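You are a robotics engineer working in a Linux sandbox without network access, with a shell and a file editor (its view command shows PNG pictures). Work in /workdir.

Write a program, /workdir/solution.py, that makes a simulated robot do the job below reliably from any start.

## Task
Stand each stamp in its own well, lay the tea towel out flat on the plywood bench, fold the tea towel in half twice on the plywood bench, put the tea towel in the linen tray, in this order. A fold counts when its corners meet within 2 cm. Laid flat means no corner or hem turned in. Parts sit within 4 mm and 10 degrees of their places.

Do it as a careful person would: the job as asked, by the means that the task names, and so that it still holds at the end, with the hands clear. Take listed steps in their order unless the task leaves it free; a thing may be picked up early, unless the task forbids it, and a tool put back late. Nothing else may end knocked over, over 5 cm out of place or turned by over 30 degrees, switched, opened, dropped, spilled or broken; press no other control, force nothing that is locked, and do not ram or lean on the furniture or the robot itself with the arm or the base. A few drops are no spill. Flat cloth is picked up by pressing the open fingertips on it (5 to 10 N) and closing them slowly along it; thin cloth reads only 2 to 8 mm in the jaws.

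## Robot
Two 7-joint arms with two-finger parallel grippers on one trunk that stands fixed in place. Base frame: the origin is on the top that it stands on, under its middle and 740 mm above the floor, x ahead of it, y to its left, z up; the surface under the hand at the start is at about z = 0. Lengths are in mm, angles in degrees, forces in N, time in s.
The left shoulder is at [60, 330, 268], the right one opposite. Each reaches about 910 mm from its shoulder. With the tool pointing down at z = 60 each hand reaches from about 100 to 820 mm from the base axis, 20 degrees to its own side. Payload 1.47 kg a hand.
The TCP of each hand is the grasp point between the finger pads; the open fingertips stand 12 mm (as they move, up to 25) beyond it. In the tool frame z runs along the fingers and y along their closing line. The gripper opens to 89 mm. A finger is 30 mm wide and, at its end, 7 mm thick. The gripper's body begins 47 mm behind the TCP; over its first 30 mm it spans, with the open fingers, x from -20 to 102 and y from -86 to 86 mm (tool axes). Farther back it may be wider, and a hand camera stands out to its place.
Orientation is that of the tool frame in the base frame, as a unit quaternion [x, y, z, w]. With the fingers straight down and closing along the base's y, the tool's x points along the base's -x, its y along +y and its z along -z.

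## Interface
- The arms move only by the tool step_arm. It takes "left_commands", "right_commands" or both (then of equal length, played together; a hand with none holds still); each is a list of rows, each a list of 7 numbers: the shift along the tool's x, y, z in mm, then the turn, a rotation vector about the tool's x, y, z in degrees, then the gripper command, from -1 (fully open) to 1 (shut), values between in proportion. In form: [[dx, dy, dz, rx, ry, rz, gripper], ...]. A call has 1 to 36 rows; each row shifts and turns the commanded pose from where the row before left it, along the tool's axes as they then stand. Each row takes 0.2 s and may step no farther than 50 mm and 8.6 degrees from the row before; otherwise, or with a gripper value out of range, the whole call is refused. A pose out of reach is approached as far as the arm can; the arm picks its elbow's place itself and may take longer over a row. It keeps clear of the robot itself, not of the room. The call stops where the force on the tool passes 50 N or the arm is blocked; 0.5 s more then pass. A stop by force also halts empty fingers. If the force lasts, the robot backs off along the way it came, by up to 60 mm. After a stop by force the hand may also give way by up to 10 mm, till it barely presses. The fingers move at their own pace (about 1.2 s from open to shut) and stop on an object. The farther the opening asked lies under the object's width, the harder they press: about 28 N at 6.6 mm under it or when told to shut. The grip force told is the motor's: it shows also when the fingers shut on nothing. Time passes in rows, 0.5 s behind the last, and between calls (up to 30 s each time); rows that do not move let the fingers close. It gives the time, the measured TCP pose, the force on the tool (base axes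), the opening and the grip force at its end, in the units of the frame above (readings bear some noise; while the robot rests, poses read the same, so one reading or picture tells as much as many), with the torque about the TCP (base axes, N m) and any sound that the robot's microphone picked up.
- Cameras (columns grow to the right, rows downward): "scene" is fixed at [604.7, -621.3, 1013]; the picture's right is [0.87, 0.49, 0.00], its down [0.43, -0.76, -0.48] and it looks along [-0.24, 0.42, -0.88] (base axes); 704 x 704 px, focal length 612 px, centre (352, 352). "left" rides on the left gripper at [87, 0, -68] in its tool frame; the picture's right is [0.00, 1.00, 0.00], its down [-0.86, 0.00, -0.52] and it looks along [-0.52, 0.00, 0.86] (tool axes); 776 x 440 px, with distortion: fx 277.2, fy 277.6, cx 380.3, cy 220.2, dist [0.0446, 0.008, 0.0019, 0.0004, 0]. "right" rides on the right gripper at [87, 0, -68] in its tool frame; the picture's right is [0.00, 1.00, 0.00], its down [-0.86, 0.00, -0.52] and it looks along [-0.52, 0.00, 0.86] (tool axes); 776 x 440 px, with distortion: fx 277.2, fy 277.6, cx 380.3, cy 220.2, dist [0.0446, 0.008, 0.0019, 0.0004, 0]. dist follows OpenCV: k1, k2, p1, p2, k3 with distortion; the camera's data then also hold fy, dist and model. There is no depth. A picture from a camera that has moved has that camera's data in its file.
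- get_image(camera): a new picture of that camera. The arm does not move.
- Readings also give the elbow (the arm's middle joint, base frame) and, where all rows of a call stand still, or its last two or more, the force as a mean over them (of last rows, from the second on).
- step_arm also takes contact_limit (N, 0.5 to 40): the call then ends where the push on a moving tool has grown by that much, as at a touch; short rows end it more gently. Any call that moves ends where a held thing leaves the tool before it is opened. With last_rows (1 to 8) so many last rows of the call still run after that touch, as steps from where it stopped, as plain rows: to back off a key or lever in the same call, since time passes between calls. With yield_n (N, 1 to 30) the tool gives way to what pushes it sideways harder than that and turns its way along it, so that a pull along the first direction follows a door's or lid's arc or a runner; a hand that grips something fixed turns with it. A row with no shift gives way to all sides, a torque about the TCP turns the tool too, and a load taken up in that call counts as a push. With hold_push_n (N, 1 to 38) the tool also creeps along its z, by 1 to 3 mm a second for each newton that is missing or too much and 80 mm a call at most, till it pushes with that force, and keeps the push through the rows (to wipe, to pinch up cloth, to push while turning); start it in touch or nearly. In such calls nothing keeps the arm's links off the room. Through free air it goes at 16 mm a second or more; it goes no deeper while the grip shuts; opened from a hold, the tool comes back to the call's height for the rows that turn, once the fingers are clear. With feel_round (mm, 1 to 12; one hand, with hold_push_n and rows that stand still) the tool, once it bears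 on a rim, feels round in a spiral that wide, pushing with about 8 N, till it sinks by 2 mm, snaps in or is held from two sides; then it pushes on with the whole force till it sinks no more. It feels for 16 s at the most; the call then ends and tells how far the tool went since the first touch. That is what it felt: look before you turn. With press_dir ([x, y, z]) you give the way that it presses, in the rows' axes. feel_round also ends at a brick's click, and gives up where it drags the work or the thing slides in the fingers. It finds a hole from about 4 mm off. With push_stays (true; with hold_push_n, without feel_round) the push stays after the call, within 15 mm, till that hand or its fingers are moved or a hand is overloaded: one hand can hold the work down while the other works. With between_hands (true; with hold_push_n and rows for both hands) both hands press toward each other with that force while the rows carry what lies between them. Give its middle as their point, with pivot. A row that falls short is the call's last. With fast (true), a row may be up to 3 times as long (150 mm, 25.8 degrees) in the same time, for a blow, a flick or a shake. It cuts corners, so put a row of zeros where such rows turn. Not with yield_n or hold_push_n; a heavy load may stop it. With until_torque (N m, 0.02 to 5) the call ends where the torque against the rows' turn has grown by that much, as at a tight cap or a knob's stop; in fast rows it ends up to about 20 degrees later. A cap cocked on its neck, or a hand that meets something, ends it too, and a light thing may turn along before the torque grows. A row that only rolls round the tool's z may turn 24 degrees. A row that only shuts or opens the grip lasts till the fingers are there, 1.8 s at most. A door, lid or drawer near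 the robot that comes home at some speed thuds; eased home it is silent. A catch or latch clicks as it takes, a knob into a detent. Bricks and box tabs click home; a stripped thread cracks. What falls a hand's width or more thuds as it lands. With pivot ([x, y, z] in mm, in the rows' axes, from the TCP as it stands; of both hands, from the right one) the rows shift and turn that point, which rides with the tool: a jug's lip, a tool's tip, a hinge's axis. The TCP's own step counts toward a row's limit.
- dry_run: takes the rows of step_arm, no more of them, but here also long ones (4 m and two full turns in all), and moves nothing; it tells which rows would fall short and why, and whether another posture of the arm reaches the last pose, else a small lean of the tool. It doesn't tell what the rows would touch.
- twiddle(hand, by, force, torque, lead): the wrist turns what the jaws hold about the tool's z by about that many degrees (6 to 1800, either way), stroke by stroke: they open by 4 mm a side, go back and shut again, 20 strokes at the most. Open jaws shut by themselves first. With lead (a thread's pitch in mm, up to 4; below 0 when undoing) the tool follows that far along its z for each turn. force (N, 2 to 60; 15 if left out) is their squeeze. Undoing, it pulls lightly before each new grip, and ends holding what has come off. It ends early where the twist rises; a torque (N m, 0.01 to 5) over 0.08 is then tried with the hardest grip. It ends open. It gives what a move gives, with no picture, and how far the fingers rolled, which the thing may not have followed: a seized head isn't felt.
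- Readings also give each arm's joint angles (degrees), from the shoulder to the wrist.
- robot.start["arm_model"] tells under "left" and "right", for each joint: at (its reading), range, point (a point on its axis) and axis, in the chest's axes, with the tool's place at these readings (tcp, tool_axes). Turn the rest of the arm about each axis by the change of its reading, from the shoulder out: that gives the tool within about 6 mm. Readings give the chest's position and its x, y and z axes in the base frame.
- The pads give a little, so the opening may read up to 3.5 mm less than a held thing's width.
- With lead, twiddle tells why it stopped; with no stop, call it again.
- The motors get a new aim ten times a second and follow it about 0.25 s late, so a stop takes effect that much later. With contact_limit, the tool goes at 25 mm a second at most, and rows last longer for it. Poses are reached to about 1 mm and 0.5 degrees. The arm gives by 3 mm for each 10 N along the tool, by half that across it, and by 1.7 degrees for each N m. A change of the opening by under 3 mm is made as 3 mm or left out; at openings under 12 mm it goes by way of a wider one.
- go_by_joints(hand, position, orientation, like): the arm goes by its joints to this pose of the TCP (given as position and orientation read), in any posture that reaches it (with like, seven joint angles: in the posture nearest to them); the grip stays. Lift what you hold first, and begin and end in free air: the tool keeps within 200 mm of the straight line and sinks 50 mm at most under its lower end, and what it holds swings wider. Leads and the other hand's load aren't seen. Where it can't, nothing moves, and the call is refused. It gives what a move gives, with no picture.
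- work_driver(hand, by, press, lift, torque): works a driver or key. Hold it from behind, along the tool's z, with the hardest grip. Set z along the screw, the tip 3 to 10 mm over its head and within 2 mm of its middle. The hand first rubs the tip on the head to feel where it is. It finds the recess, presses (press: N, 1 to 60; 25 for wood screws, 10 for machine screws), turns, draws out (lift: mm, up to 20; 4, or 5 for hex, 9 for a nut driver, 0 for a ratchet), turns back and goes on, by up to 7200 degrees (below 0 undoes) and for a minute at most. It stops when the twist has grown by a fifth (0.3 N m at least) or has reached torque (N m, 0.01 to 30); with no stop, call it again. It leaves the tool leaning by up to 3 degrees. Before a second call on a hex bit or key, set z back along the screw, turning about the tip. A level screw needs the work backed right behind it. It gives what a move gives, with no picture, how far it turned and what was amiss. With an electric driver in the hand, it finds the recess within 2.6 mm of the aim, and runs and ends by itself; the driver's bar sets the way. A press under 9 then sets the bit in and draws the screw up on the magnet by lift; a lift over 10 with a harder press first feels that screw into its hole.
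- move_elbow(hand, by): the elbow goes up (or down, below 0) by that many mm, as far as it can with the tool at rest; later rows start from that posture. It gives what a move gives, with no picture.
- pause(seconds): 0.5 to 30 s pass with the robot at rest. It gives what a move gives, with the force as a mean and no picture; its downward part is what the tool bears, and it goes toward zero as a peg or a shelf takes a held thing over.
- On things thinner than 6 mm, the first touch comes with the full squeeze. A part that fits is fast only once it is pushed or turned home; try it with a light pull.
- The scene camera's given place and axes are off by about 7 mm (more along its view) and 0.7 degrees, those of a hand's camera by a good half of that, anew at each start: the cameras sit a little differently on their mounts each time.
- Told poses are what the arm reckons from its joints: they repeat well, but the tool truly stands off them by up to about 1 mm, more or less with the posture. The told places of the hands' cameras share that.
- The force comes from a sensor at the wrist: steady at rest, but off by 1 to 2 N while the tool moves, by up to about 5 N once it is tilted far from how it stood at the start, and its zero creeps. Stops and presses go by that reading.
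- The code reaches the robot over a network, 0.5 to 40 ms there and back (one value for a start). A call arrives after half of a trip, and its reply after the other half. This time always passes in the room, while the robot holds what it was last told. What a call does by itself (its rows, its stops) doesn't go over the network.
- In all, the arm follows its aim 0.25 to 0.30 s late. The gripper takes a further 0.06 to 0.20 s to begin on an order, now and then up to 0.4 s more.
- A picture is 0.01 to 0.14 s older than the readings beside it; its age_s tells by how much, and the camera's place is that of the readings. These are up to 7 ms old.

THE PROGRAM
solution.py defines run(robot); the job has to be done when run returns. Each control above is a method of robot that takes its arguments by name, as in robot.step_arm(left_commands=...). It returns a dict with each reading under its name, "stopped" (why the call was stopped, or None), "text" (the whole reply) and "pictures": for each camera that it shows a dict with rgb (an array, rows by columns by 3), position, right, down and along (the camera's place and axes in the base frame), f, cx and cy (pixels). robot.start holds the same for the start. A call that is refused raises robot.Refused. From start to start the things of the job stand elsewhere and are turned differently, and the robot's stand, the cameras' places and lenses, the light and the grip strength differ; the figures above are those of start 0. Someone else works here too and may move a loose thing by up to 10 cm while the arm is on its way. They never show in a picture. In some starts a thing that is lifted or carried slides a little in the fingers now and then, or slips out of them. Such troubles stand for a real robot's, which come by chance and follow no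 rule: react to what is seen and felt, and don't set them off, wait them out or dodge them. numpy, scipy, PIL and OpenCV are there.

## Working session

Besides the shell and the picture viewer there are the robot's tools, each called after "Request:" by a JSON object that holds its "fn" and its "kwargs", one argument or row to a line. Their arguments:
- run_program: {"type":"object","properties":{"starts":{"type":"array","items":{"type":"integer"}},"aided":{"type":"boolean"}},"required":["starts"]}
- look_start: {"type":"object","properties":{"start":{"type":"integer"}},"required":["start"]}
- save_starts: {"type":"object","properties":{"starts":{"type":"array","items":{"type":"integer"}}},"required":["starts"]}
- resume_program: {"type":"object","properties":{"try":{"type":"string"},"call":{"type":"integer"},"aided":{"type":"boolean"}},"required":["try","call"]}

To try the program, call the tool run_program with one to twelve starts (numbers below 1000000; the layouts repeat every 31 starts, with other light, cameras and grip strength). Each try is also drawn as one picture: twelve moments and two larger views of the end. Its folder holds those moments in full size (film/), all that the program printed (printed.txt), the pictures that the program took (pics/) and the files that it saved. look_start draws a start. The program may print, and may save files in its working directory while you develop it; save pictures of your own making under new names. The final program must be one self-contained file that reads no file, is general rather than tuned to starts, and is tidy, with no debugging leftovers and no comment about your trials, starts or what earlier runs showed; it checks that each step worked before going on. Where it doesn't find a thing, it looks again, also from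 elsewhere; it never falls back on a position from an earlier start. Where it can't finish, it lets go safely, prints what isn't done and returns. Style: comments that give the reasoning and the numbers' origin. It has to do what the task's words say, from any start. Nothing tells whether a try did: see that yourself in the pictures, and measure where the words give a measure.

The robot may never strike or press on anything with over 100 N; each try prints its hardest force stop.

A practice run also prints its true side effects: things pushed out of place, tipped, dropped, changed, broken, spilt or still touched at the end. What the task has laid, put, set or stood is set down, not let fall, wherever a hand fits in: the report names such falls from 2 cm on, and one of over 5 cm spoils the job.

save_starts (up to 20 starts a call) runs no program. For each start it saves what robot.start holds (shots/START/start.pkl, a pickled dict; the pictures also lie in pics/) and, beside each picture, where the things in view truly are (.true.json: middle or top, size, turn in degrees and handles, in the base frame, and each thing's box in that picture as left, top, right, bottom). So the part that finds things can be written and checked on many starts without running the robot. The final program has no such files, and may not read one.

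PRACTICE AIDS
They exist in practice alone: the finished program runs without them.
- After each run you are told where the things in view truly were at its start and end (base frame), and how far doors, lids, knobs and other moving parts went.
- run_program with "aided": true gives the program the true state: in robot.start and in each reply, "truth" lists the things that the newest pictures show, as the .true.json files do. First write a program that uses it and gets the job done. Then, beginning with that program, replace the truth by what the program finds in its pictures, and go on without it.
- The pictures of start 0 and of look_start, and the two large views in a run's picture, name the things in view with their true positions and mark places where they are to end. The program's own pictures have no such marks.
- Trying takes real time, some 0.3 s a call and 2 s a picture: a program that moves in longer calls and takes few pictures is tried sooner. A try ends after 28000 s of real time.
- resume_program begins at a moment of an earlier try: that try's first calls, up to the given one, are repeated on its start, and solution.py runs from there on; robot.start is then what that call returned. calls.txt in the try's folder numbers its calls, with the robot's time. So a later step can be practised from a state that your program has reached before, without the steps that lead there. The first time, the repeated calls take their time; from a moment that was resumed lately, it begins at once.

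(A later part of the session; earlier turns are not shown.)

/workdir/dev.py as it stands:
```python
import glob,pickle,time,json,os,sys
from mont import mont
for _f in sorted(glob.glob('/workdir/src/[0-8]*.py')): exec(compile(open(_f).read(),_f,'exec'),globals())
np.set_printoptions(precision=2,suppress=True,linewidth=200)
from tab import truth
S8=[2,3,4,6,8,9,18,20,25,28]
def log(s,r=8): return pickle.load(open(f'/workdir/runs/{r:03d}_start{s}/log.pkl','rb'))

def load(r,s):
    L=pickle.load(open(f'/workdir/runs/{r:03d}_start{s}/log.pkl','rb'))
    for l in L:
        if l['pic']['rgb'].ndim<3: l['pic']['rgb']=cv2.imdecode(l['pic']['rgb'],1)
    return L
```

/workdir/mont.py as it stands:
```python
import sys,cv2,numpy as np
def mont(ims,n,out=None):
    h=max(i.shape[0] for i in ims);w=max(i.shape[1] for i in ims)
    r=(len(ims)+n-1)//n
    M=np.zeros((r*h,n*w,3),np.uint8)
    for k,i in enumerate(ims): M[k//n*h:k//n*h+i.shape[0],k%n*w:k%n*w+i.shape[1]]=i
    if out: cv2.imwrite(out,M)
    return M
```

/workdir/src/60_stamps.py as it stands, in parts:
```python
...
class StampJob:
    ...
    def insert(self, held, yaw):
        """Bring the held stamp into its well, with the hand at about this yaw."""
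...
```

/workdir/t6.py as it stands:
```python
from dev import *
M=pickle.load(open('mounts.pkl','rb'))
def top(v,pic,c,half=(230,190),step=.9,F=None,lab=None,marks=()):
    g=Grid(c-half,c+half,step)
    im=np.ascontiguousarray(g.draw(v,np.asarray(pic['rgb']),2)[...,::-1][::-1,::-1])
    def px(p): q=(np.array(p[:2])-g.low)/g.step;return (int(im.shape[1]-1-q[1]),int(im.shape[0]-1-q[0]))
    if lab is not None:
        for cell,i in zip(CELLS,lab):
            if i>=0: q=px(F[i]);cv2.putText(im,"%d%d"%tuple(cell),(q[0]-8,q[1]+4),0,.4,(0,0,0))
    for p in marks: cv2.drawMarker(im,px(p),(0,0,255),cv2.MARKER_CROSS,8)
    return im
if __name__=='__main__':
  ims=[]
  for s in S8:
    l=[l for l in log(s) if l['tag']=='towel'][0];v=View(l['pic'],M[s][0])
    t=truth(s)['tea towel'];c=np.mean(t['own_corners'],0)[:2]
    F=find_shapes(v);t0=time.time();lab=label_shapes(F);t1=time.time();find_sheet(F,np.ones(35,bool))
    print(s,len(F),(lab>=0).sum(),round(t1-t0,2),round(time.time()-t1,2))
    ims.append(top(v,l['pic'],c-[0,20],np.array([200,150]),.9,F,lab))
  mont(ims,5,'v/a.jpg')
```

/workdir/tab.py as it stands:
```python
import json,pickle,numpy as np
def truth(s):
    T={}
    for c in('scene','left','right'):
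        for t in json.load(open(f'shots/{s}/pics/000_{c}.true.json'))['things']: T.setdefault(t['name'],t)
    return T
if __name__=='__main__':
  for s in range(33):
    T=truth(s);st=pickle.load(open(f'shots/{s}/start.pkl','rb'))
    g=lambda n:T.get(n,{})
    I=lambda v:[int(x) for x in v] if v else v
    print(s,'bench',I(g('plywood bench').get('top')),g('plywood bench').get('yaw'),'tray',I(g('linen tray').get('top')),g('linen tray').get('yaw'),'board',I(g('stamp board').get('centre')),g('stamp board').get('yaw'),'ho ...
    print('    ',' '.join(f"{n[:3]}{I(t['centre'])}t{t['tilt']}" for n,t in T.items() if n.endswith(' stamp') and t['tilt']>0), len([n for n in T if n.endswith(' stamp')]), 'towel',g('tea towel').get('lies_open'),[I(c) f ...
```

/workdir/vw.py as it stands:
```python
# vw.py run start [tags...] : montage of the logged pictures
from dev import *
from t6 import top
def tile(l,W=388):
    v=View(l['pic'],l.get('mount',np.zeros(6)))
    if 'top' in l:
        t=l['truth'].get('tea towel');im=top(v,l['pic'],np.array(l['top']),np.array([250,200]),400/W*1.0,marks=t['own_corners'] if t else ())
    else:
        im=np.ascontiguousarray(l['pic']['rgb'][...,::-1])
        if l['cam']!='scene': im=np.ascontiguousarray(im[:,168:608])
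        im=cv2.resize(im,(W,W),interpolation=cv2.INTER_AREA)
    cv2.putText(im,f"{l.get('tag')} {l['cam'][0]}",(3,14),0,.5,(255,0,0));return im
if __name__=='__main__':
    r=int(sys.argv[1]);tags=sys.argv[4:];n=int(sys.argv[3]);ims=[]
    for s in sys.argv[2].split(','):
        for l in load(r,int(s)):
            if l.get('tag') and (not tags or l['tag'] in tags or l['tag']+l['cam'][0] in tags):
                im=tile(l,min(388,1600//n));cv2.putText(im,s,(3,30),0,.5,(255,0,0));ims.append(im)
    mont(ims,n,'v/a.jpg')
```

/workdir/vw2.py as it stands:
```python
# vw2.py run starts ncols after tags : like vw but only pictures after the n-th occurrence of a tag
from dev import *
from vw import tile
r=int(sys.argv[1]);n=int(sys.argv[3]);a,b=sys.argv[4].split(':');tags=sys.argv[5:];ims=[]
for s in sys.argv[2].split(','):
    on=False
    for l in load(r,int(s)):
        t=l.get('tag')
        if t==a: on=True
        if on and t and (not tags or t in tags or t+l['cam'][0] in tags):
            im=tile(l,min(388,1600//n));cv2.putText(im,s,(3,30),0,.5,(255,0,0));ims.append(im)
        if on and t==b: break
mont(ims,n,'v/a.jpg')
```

View /workdir/v/a.jpg

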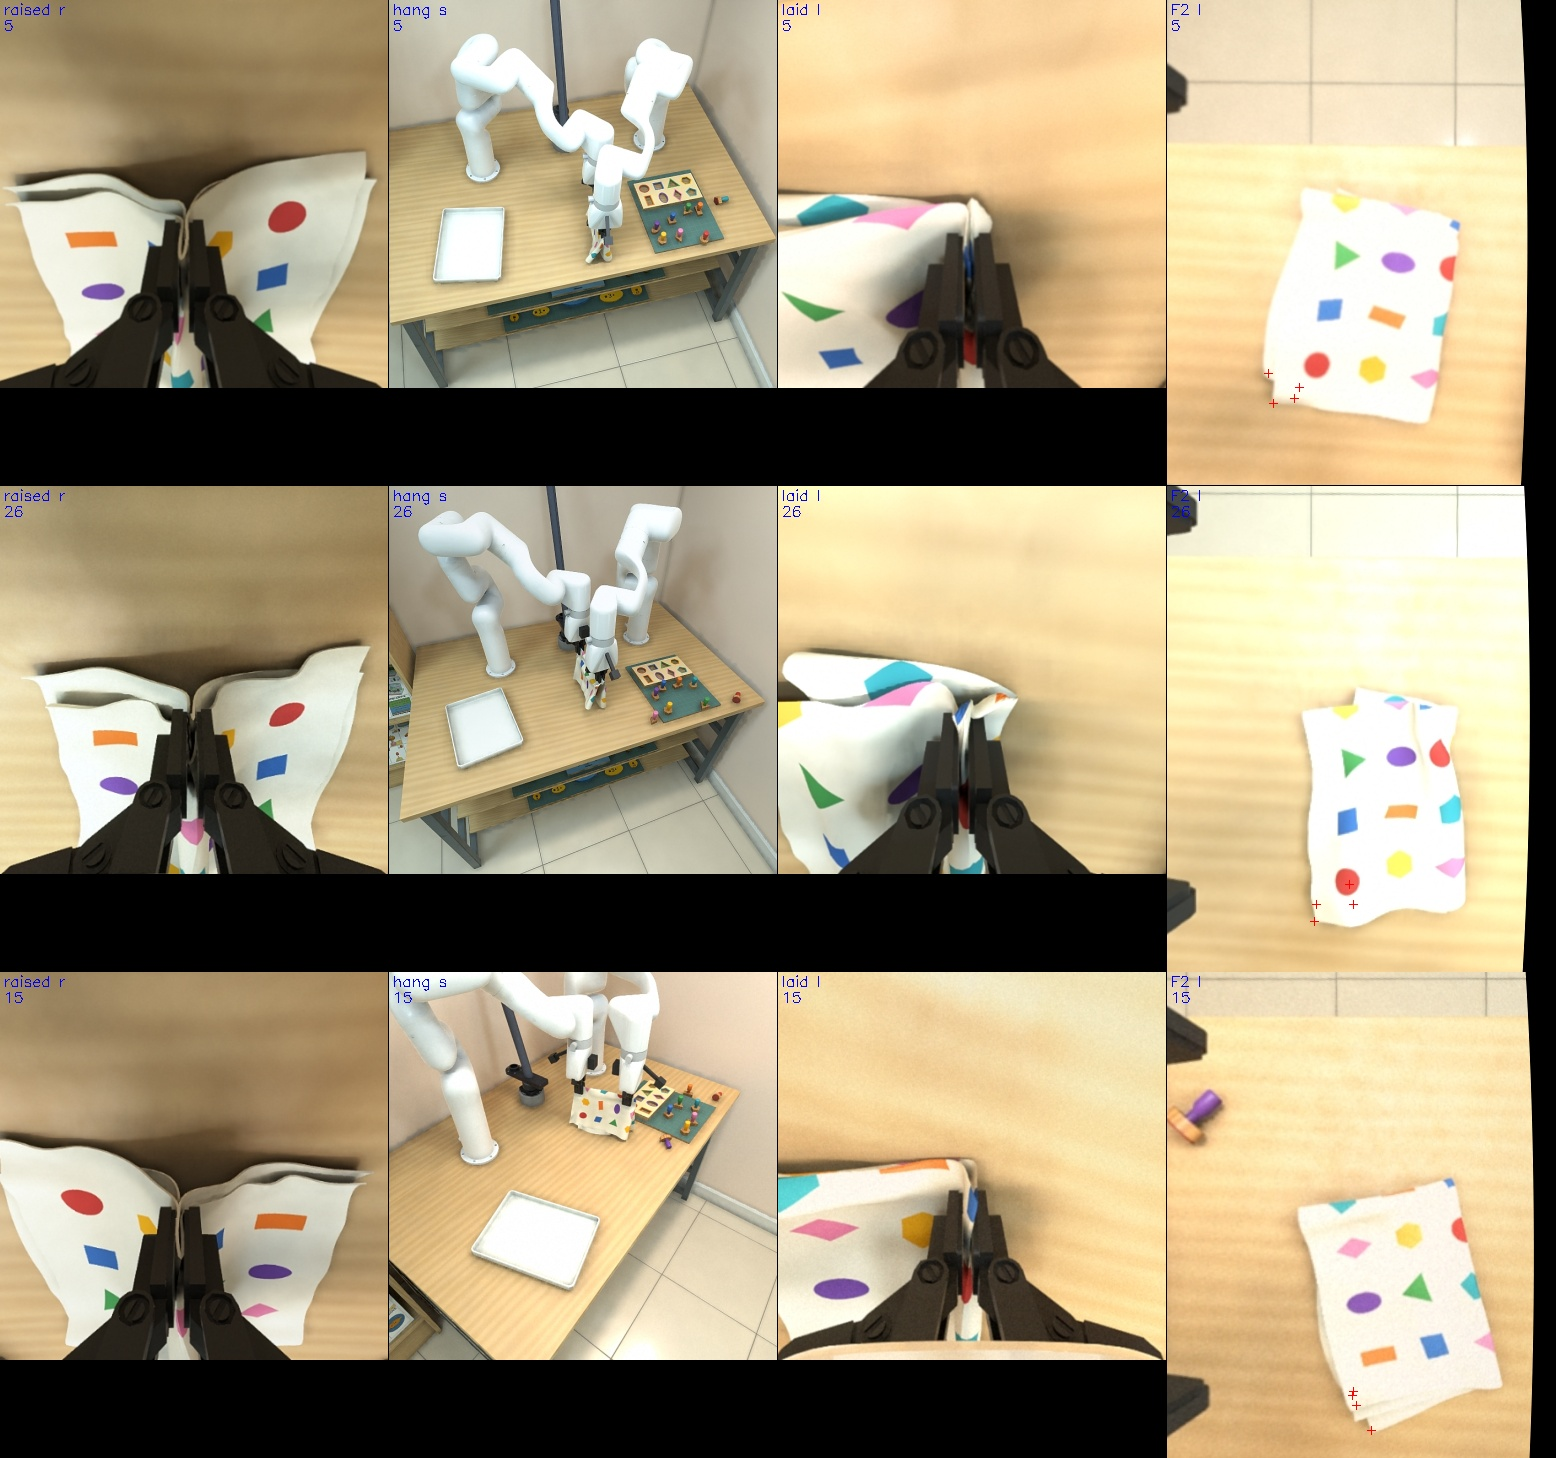

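```bash
cd /workdir && grep -l "EXP grip near\|EXP aim" runs/016_*/notes.txt; tail -32 x2/e4.py | cut -c1-220; sed -n 1,22p x2/e4.py | cut -c1-260; grep -o "VAR=.*" runs/016_start0/solution.py | cut -c1-1500
```

```text
runs/016_start1/notes.txt
runs/016_start16/notes.txt
runs/016_start18/notes.txt
def e_run(self):
    self.find_tray();point=np.array([400.0,-80.0]);todo=list(X['seq']);setup('dirty',rel=(30,0,0))
    for n in range(8):
        try:
            seen=self.look(point,"S");lane,t=self.lane(),TRUTH.get("tea towel");sh=find_sheet(seen.shapes,np.ones(35,bool))
            note("EXP seen",round(seen.flatness(),1),t and (t["lies_open"],gaps()),sh and (sh.face,round(sh.yaw)),lane,self.front)
            if not todo: break
            setup(todo[0],**CY[todo[0]]);end,(pair,cell)=self.clean_end(seen),self.open_column(seen)
            if end:
                todo.pop(0);points,yaws=share_out(end[0],lane-[TOWEL[0]/2,0])
                self.turn_over(TOWEL[0]-self.cloth.take_edges(points,end[1],yaws,1))
                if X['iron']: iron(self.cloth,heading(180),5,3);iron(self.cloth,heading(180),20,35)
            elif pair:
                note("EXP dirty",cell);setup('dirty',rel=(30,0,0))
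                self.cloth.take_ridges(*share_out(pair,lane-[150,0]))
                self.turn_over(TOWEL[0]/2+abs(SPOTS[cell,0])-10,280)
            else:
                note("EXP tug");setup('tug',rel=(30,0,0));self.tug(seen);point=seen.box[0];continue
            point=lane
        except Trouble as trouble:
            note("EXP trouble",str(trouble)[:80]);self.cloth.give_up_hold(self.lane()-[120,0])
    if seen.known.sum()<32: return
    try:
        d,ins,w,rel,lean=X['f1'];setup('F1%s%d'%(d,ins),inset=ins,w=w,rel=rel,lean=lean,comp=1);(fold_far if d=='far' else fold_near)(self,seen)
        seen=self.look(self.lane(),"F1",520,420);say("EXP F1",np.int32(seen.box[2]),gaps())
        ins,w,rel=X['f2'];setup('F2_%d'%ins,inset=ins,w=w,rel=rel,comp=0);fold2(self,seen,int(d=='far'))
        seen=self.look(self.lane()+[0,70],"F2",540,380);say("EXP F2",np.int32(seen.box[2]),gaps())
        X['carry'],w=X['t'];setup('T'+X['carry'],w=w,rel=(30,0,0));self.put_in_tray(seen)
        self.cloth.park([LEFT,RIGHT]);self.look_down(RIGHT,self.tray[0],-90);tw("T",top=self.tray[0]);say("EXP T",gaps())
    except Trouble as trouble:
        say("EXP trouble",str(trouble)[:80]);snap(self.arms,"trouble","scene");self.cloth.give_up_hold(self.lane())
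TowelJob.run=e_run

def e_take(self,points,outward,yaws,layers):
    w,tail=X['w'],-4;grips={}
    for hand in points:
        p,o,yaw=points[hand],outward,yaws[hand]
        if X.get('along'):
            grips[hand]=tip_pose(hand,at_height(p-o*3,0.0),nearest(bearing(o),-180,180),w,level=True)
        else: grips[hand]=tip_pose(hand,at_height(p-o*(tail+w/2),0.0),yaw,w,np.degrees(min(layers,3)*1.8/w)*o,level=True)
    self.press(grips)
    self.arms.grip({hand:0.0 for hand in points},hold_push_n=7)
    note("EXP grip",X['name'],[self.arms.width(h) for h in points])
    self.check_hold(1.0)
    return 18 if X.get('along') else w-18
def e_let_go(self,outward):
    w,sweep,z=X['rel'];hands=list(self.yaws)
    note("EXP laid",[self.arms.width(h) for h in hands],[np.int32(self.arms.tip(h)).tolist() for h in hands])
    self.laid={h:(self.arms.tip(h)[:2],self.yaws[h]) for h in hands}
    snap(self.arms,"laid",hands[0])
    if z and np.any(outward): self.arms.move({h:[changed(self.arms.pose(h),up=z)] for h in hands})
    lift={h:abs(tool_axes(self.arms.pose(h))[2,1])*w/2 for h in hands}
    self.arms.step({h:[changed(self.arms.pose(h),opening=w*k/5,up=lift[h]*k/5*X.get('comp',0)) for k in (1,2,3,4,5,5,5)] for h in hands});paths={}
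    for hand in hands:
VAR={0: {'seq': ['i17'], 'f1': ('far', 17, 38, (30, 30, -2), 0), 'f2': (17, 46, (30, 30, -3)), 't': ('spine', 50)}, 1: {'seq': ['c45'], 'f1': ('near', 45, 38, (30, 20, -2), 20), 'f2': (45, 46, (30, 30, -3)), 't': ('spine', 50)}, 5: {'seq': ['al', 'c45'], 'f1': ('far', 45, 38, (30, 30, -2), 0), 'f2': (32, 40, (30, 30, -3)), 't': ('short', 50)}, 18: {'seq': ['c32'], 'f1': ('near', 17, 38, (30, 20, -2), 20), 'f2': (17, 46, (30, 30, -3)), 't': ('short', 50)}, 22: {'seq': ['i17', 'c45'], 'f1': ('far', 17, 38, (30, 30, -2), 0), 'f2': (45, 46, (30, 30, -3)), 't': ('spine', 64)}, 26: {'seq': ['al'], 'f1': ('near', 45, 38, (30, 20, -2), 20), 'f2': (32, 40, (30, 30, -3)), 't': ('spine', 64)}, 30: {'seq': ['i17'], 'f1': ('far', 45, 38, (30, 30, -2), 0), 'f2': (17, 46, (30, 30, -3)), 't': ('spine', 50)}, 16: {'seq': ['c45'], 'f1': ('near', 17, 38, (30, 20, -2), 20), 'f2': (45, 46, (30, 30, -3)), 't': ('spine', 50)}, 15: {'seq': ['al', 'c45'], 'f1': ('far', 17, 38, (30, 30, -2), 0), 'f2': (32, 40, (30, 30, -3)), 't': ('short', 50)}, 7: {'seq': ['c32'], 'f1': ('near', 45, 38, (30, 20, -2), 20), 'f2': (17, 46, (30, 30, -3)), 't': ('short', 50)}, 17: {'seq': ['i17', 'c45'], 'f1': ('far', 45, 38, (30, 30, -2), 0), 'f2': (45, 46, (30, 30, -3)), 't': ('spine', 64)}, 23: {'seq': ['al'], 'f1': ('near', 17, 38, (30, 20, -2), 20), 'f2': (32, 40, (30, 30, -3)), 't': ('spine', 64)}}
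```

```bash
cd /workdir && for s in 1 16 18 26 7; do echo == $s; tac runs/016_start$s/notes.txt | awk '{print} /EXP seen/{exit}' | tac | awk '/EXP F1|EXP trouble/{print;exit} {print}' | grep -v " pic \|elbow" | cut -c1-230 | awk 'NR==1 || /TRUTH|EXP|#/' | tail -22 | grep -v "^     t" ; done; python vw2.py 16 1,16,18 5 S:F1 S pinched laid open F1 >/dev/null; cat > /tmp/x.py <<'E'
import sys;sys.path.insert(0,'/workdir')
from dev import *
from vw import tile
ims=[]
for s in (1,16,18):
    L=[l for l in load(16,s) if l.get('tag')];i=[l['tag'] for l in L].index('F1')
    for l in L[i-4:i+1]: ims.append(tile(l,320))
mont(ims,5,'v/a.jpg')
E
python /tmp/x.py
```

```text
== 1
EXP seen 1.7 (1.0, [431, 427, 308, 303, 541, 512]) (1, -177) [364.  -14.8] 655.5
EXP grip F1near45 [2.0, 2.0]
  TRUTH pinched (0.95, 26.0, [[564, 173, 4], [147, 129, 26], [152, -153, 12], [564, -135, 1]])
EXP aim [[578.1133410281776, 176.37186923118438], [581.2152899885014, -137.74090307143524]]
EXP laid [2.0, 2.0] [[558, 124, 6], [560, -88, 6]]
  TRUTH laid (0.51, 24.0, [[583, 171, 1], [568, 165, 24], [550, -124, 20], [562, -136, 1]])
  TRUTH open (0.52, 18.0, [[610, 171, 3], [598, 170, 3], [577, -129, 9], [563, -136, 1]])
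  TRUTH F1 (0.52, 18.0, [[610, 171, 3], [598, 170, 3], [577, -129, 9], [563, -136, 1]])
EXP F1 [223 334] [12, 17, 310, 299, 301, 308]
== 16
EXP seen 1.6 (1.0, [425, 435, 309, 306, 545, 512]) (1, -180) [364. -98.] 655.5
EXP grip F1near17 [2.1, 1.5]
  TRUTH pinched (0.96, 21.0, [[564, 70, 10], [158, 47, 21], [133, -237, 7], [553, -239, 1]])
EXP aim [[578.7670737105803, 74.35653023971517], [568.7751754947103, -240.5430301164543]]
EXP laid [2.1, 1.5] [[558, 53, 6], [549, -221, 6]]
  TRUTH laid (0.49, 25.0, [[583, 69, 2], [565, 59, 23], [534, -226, 6], [554, -240, 1]])
  TRUTH open (0.51, 33.0, [[613, 70, 4], [611, 65, 8], [570, -220, 33], [582, -240, 1]])
  TRUTH F1 (0.51, 32.0, [[613, 70, 4], [611, 65, 8], [594, -226, 32], [582, -240, 1]])
EXP F1 [229 330] [6, 36, 311, 292, 297, 306]
== 18
EXP grip F1near17 [2.1, 1.6]
  TRUTH pinched (0.99, 24.0, [[508, -233, 1], [95, -187, 24], [107, 116, 14], [521, 75, 2]])
EXP aim [[528.5852203392105, 82.38517229251792], [517.2857977876066, -229.61756067921044]]
EXP laid [2.1, 1.6] [[508, 67, 6], [498, -212, 6]]
  TRUTH laid (0.51, 19.0, [[519, -232, 1], [502, -225, 17], [513, 85, 15], [519, 76, 1]])
  TRUTH open (0.52, 17.0, [[548, -235, 1], [536, -228, 5], [552, 83, 2], [548, 76, 1]])
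  TRUTH F1 (0.52, 17.0, [[548, -235, 1], [536, -228, 5], [552, 83, 2], [548, 76, 1]])
  TRUTH F1 (0.52, 17.0, [[548, -235, 1], [536, -228, 5], [552, 83, 2], [548, 76, 1]])
EXP F1 [223 334] [14, 8, 311, 311, 318, 304]
== 26
EXP seen inf (0.77, [239, 247, 307, 300, 409, 367]) (-1, 2) [364. -55.] 604.5
== 7
EXP seen 1.1 (1.0, [428, 428, 310, 310, 540, 517]) (-1, 177) [ 364. -149.] 657.0
EXP trouble the left arm fell short
```

View /workdir/v/a.jpg

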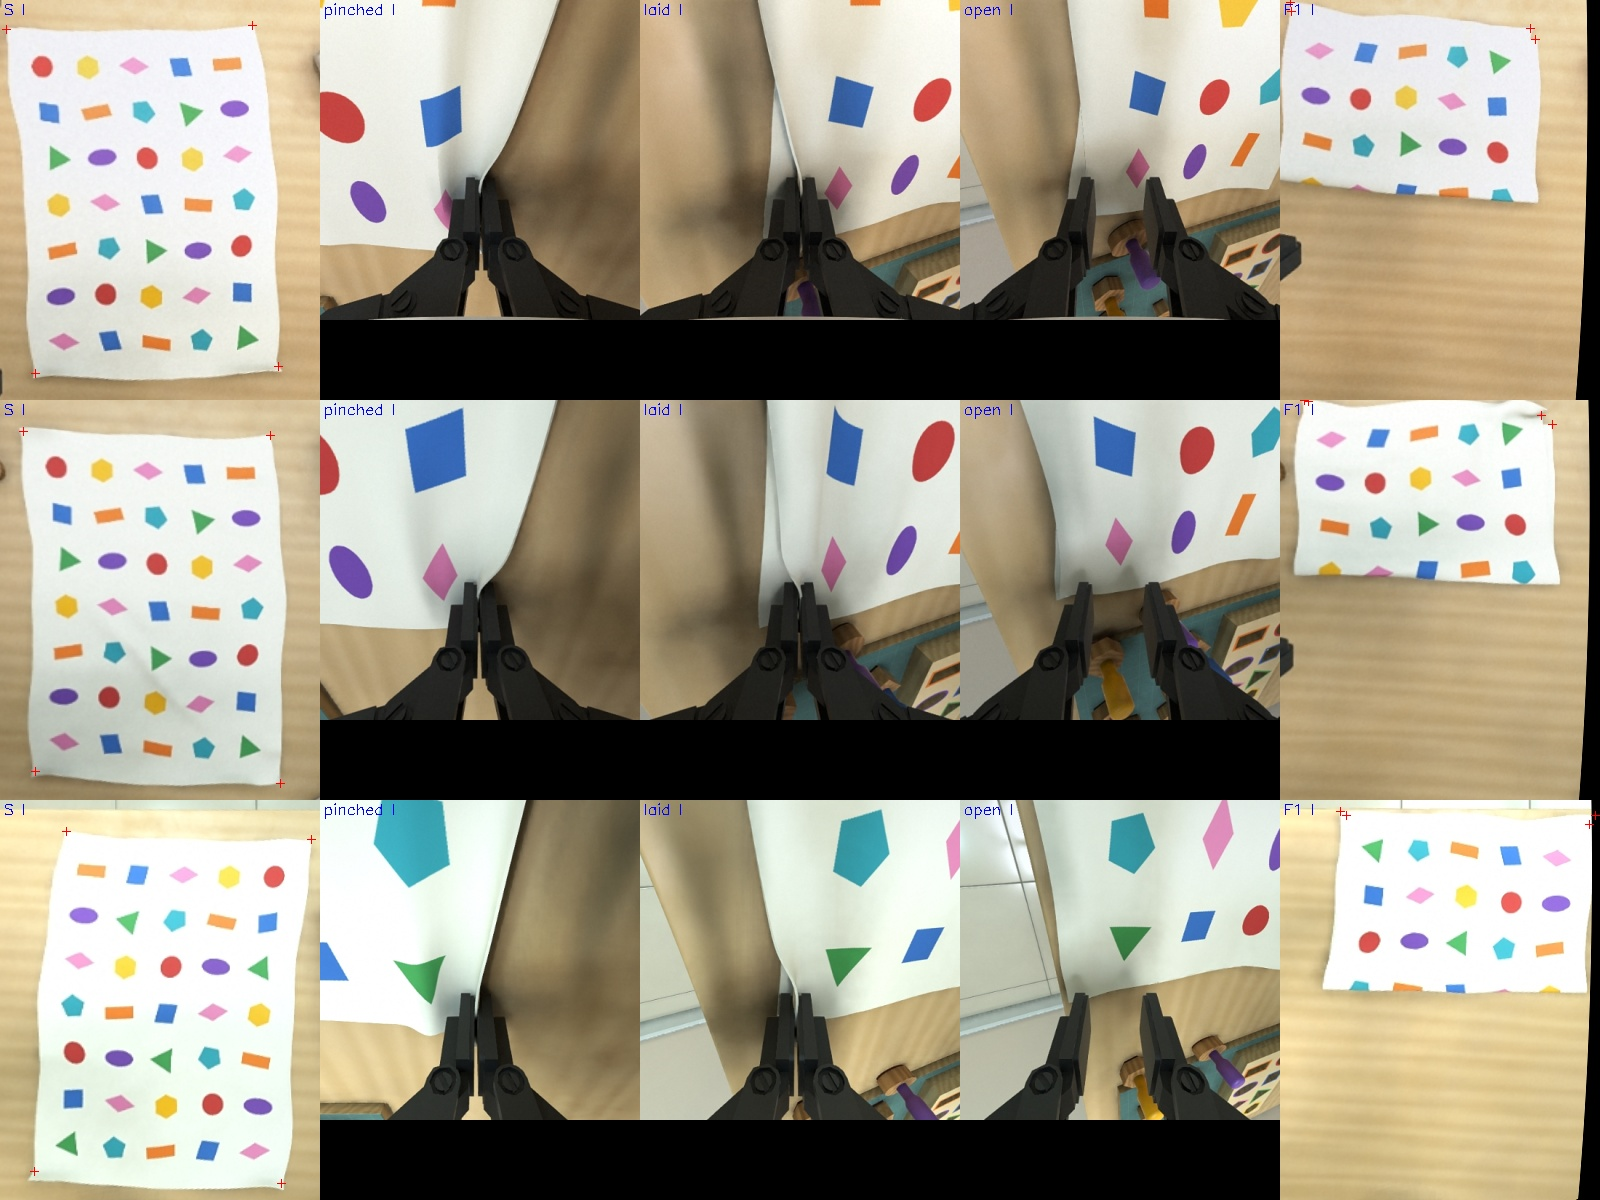

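Request:
{"fn": "save_starts", "kwargs": {
  "starts": [49,53,57,61]
}}

```text
shots/49: start.pkl, pics/000_scene.true.json, pics/000_right.true.json, pics/000_left.true.json
shots/53: start.pkl, pics/000_scene.true.json, pics/000_right.true.json, pics/000_left.true.json
shots/57: start.pkl, pics/000_scene.true.json, pics/000_right.true.json, pics/000_left.true.json
shots/61: start.pkl, pics/000_scene.true.json, pics/000_right.true.json, pics/000_left.true.json
```

```bash
cd /workdir && cat fake.py f1.py | cut -c1-220; grep -h "EXP seen" runs/019_start*/notes.txt | awk '{print $(NF-2),$(NF-1),$NF}' | uniq; grep "EXP" runs/019_start23/notes.txt | cut -c1-150; grep -c . runs/019_start5/calls.txt; grep -n "EXP\|TRUTH" runs/019_start5/notes.txt | wc -l; awk '/^     t /{t=$2} /EXP (seen|grip|F1|F2|T)/{print t,$1,$2,$3}' runs/019_start5/notes.txt
```

```text
# fake.py: run the experiment's later phases against a kinematic dummy, to catch plain errors
import sys,types,numpy as np
src=open('/workdir/solution.py').read();G={};exec(compile(src,'solution.py','exec'),G)
from dev import load,truth
globals().update({k:v for k,v in G.items() if k[0]!='_' and k!='load'})
class A(G['Arms']):
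    def __init__(s):
        s.poses={h:PARKED[h].copy() for h in PARKED};s.mount={h:np.zeros(6) for h in PARKED};s.now={'stopped':None};s.rowsn=0
        s.robot=types.SimpleNamespace(get_image=lambda camera:LOG.append({}))
    def width(s,h): return 4.0
    def step(s,paths,**o):
        for h,p in paths.items(): s.poses[h]=np.array(p[-1]);s.rowsn+=len(p)
        if '-v' in sys.argv: print(*[(h[0],np.int32(s.tip(h)).tolist(),np.int32(s.poses[h][3:]).tolist()) for h in paths])
    def raise_elbow(s,h): pass
from fake import *
a=A();T=TowelJob(a,[(np.array([406,305.]),0.0,BOARD_SIZE),(np.array([336,305.]),0.0,HOLDER_SIZE)]);T.tray=(np.array([386,-426.]),21,TRAY_SIZE);T.front=603
L=load(16,0);X.update(VAR[0]);LOG.append({})
def seen(tag):
    l=[l for l in L if l.get('tag')==tag][-1];TRUTH.update(l['truth']);return Sighting(View(l['pic'],l['mount']),T.boxes).trace(603,T.boxes+[T.tray])
G['setup']('F1',inset=17,rel=(30,45,5));fold_far(T,seen('S'),38,22);print()
fold_mid(T,seen('F1'),60,7,(60,30));print()
drag_in(T,seen('F2'),48,50)
[364. -45.] 603.0
[364. -14.8] 657.0
364. -123.] 654.0
[364. -98.] 655.5
364. -162.] 654.0
[318. -40.] 555.0
[364. -40.] 657.0
364. -155.] 607.5
[364. -55.] 604.5
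[364. -91.] 654.0
[364. -40.] 607.5
364. -149.] 657.0
EXP seen inf (0.41, [107, 127, 285, 264, 321, 270]) (1, 89) [ 364. -155.] 607.5
EXP tug
EXP grip tug [12.1]
EXP laid [11.2] [[237, -18, 13]]
EXP seen inf (0.51, [167, 202, 285, 244, 333, 310]) (1, 102) [ 364. -155.] 607.5
EXP tug
EXP grip tug [2.8]
EXP laid [3.1] [[403, -18, 12]]
EXP seen inf (0.55, [204, 202, 287, 217, 334, 309]) (1, 100) [ 364. -155.] 607.5
EXP tug
EXP grip tug [2.5]
EXP laid [2.5] [[171, -43, 13]]
EXP seen inf (0.58, [229, 262, 290, 251, 427, 286]) (1, 105) [ 364. -155.] 607.5
EXP dirty 5
EXP grip dirty [3.1, 1.9]
EXP laid [2.8, 1.9] [[260, -25, 6], [261, -283, 5]]
EXP seen inf (0.8, [288, 257, 306, 308, 449, 367]) (1, 5) [ 364. -155.] 607.5
EXP dirty 25
EXP grip dirty [3.7, 4.7]
EXP laid [2.8, 2.5] [[260, -23, 6], [261, -286, 5]]
EXP seen inf (0.75, [247, 225, 309, 303, 399, 373]) (-1, -177) [ 364. -155.] 607.5
EXP grip clean [2.5, 2.5]
EXP laid [2.5, 2.5] [[173, -23, 5], [173, -285, 6]]
EXP trouble the left arm fell short
139
58
47.1 EXP seen inf
56.9 EXP grip tug
70.5 EXP seen inf
90.2 EXP grip dirty
118.4 EXP seen inf
133.6 EXP grip clean
161.6 EXP seen inf
178.0 EXP grip F1
205.5 EXP F1 [216
226.5 EXP grip F2
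256.3 EXP F2 [220
268.6 EXP grip T
286.7 EXP T [36,
```

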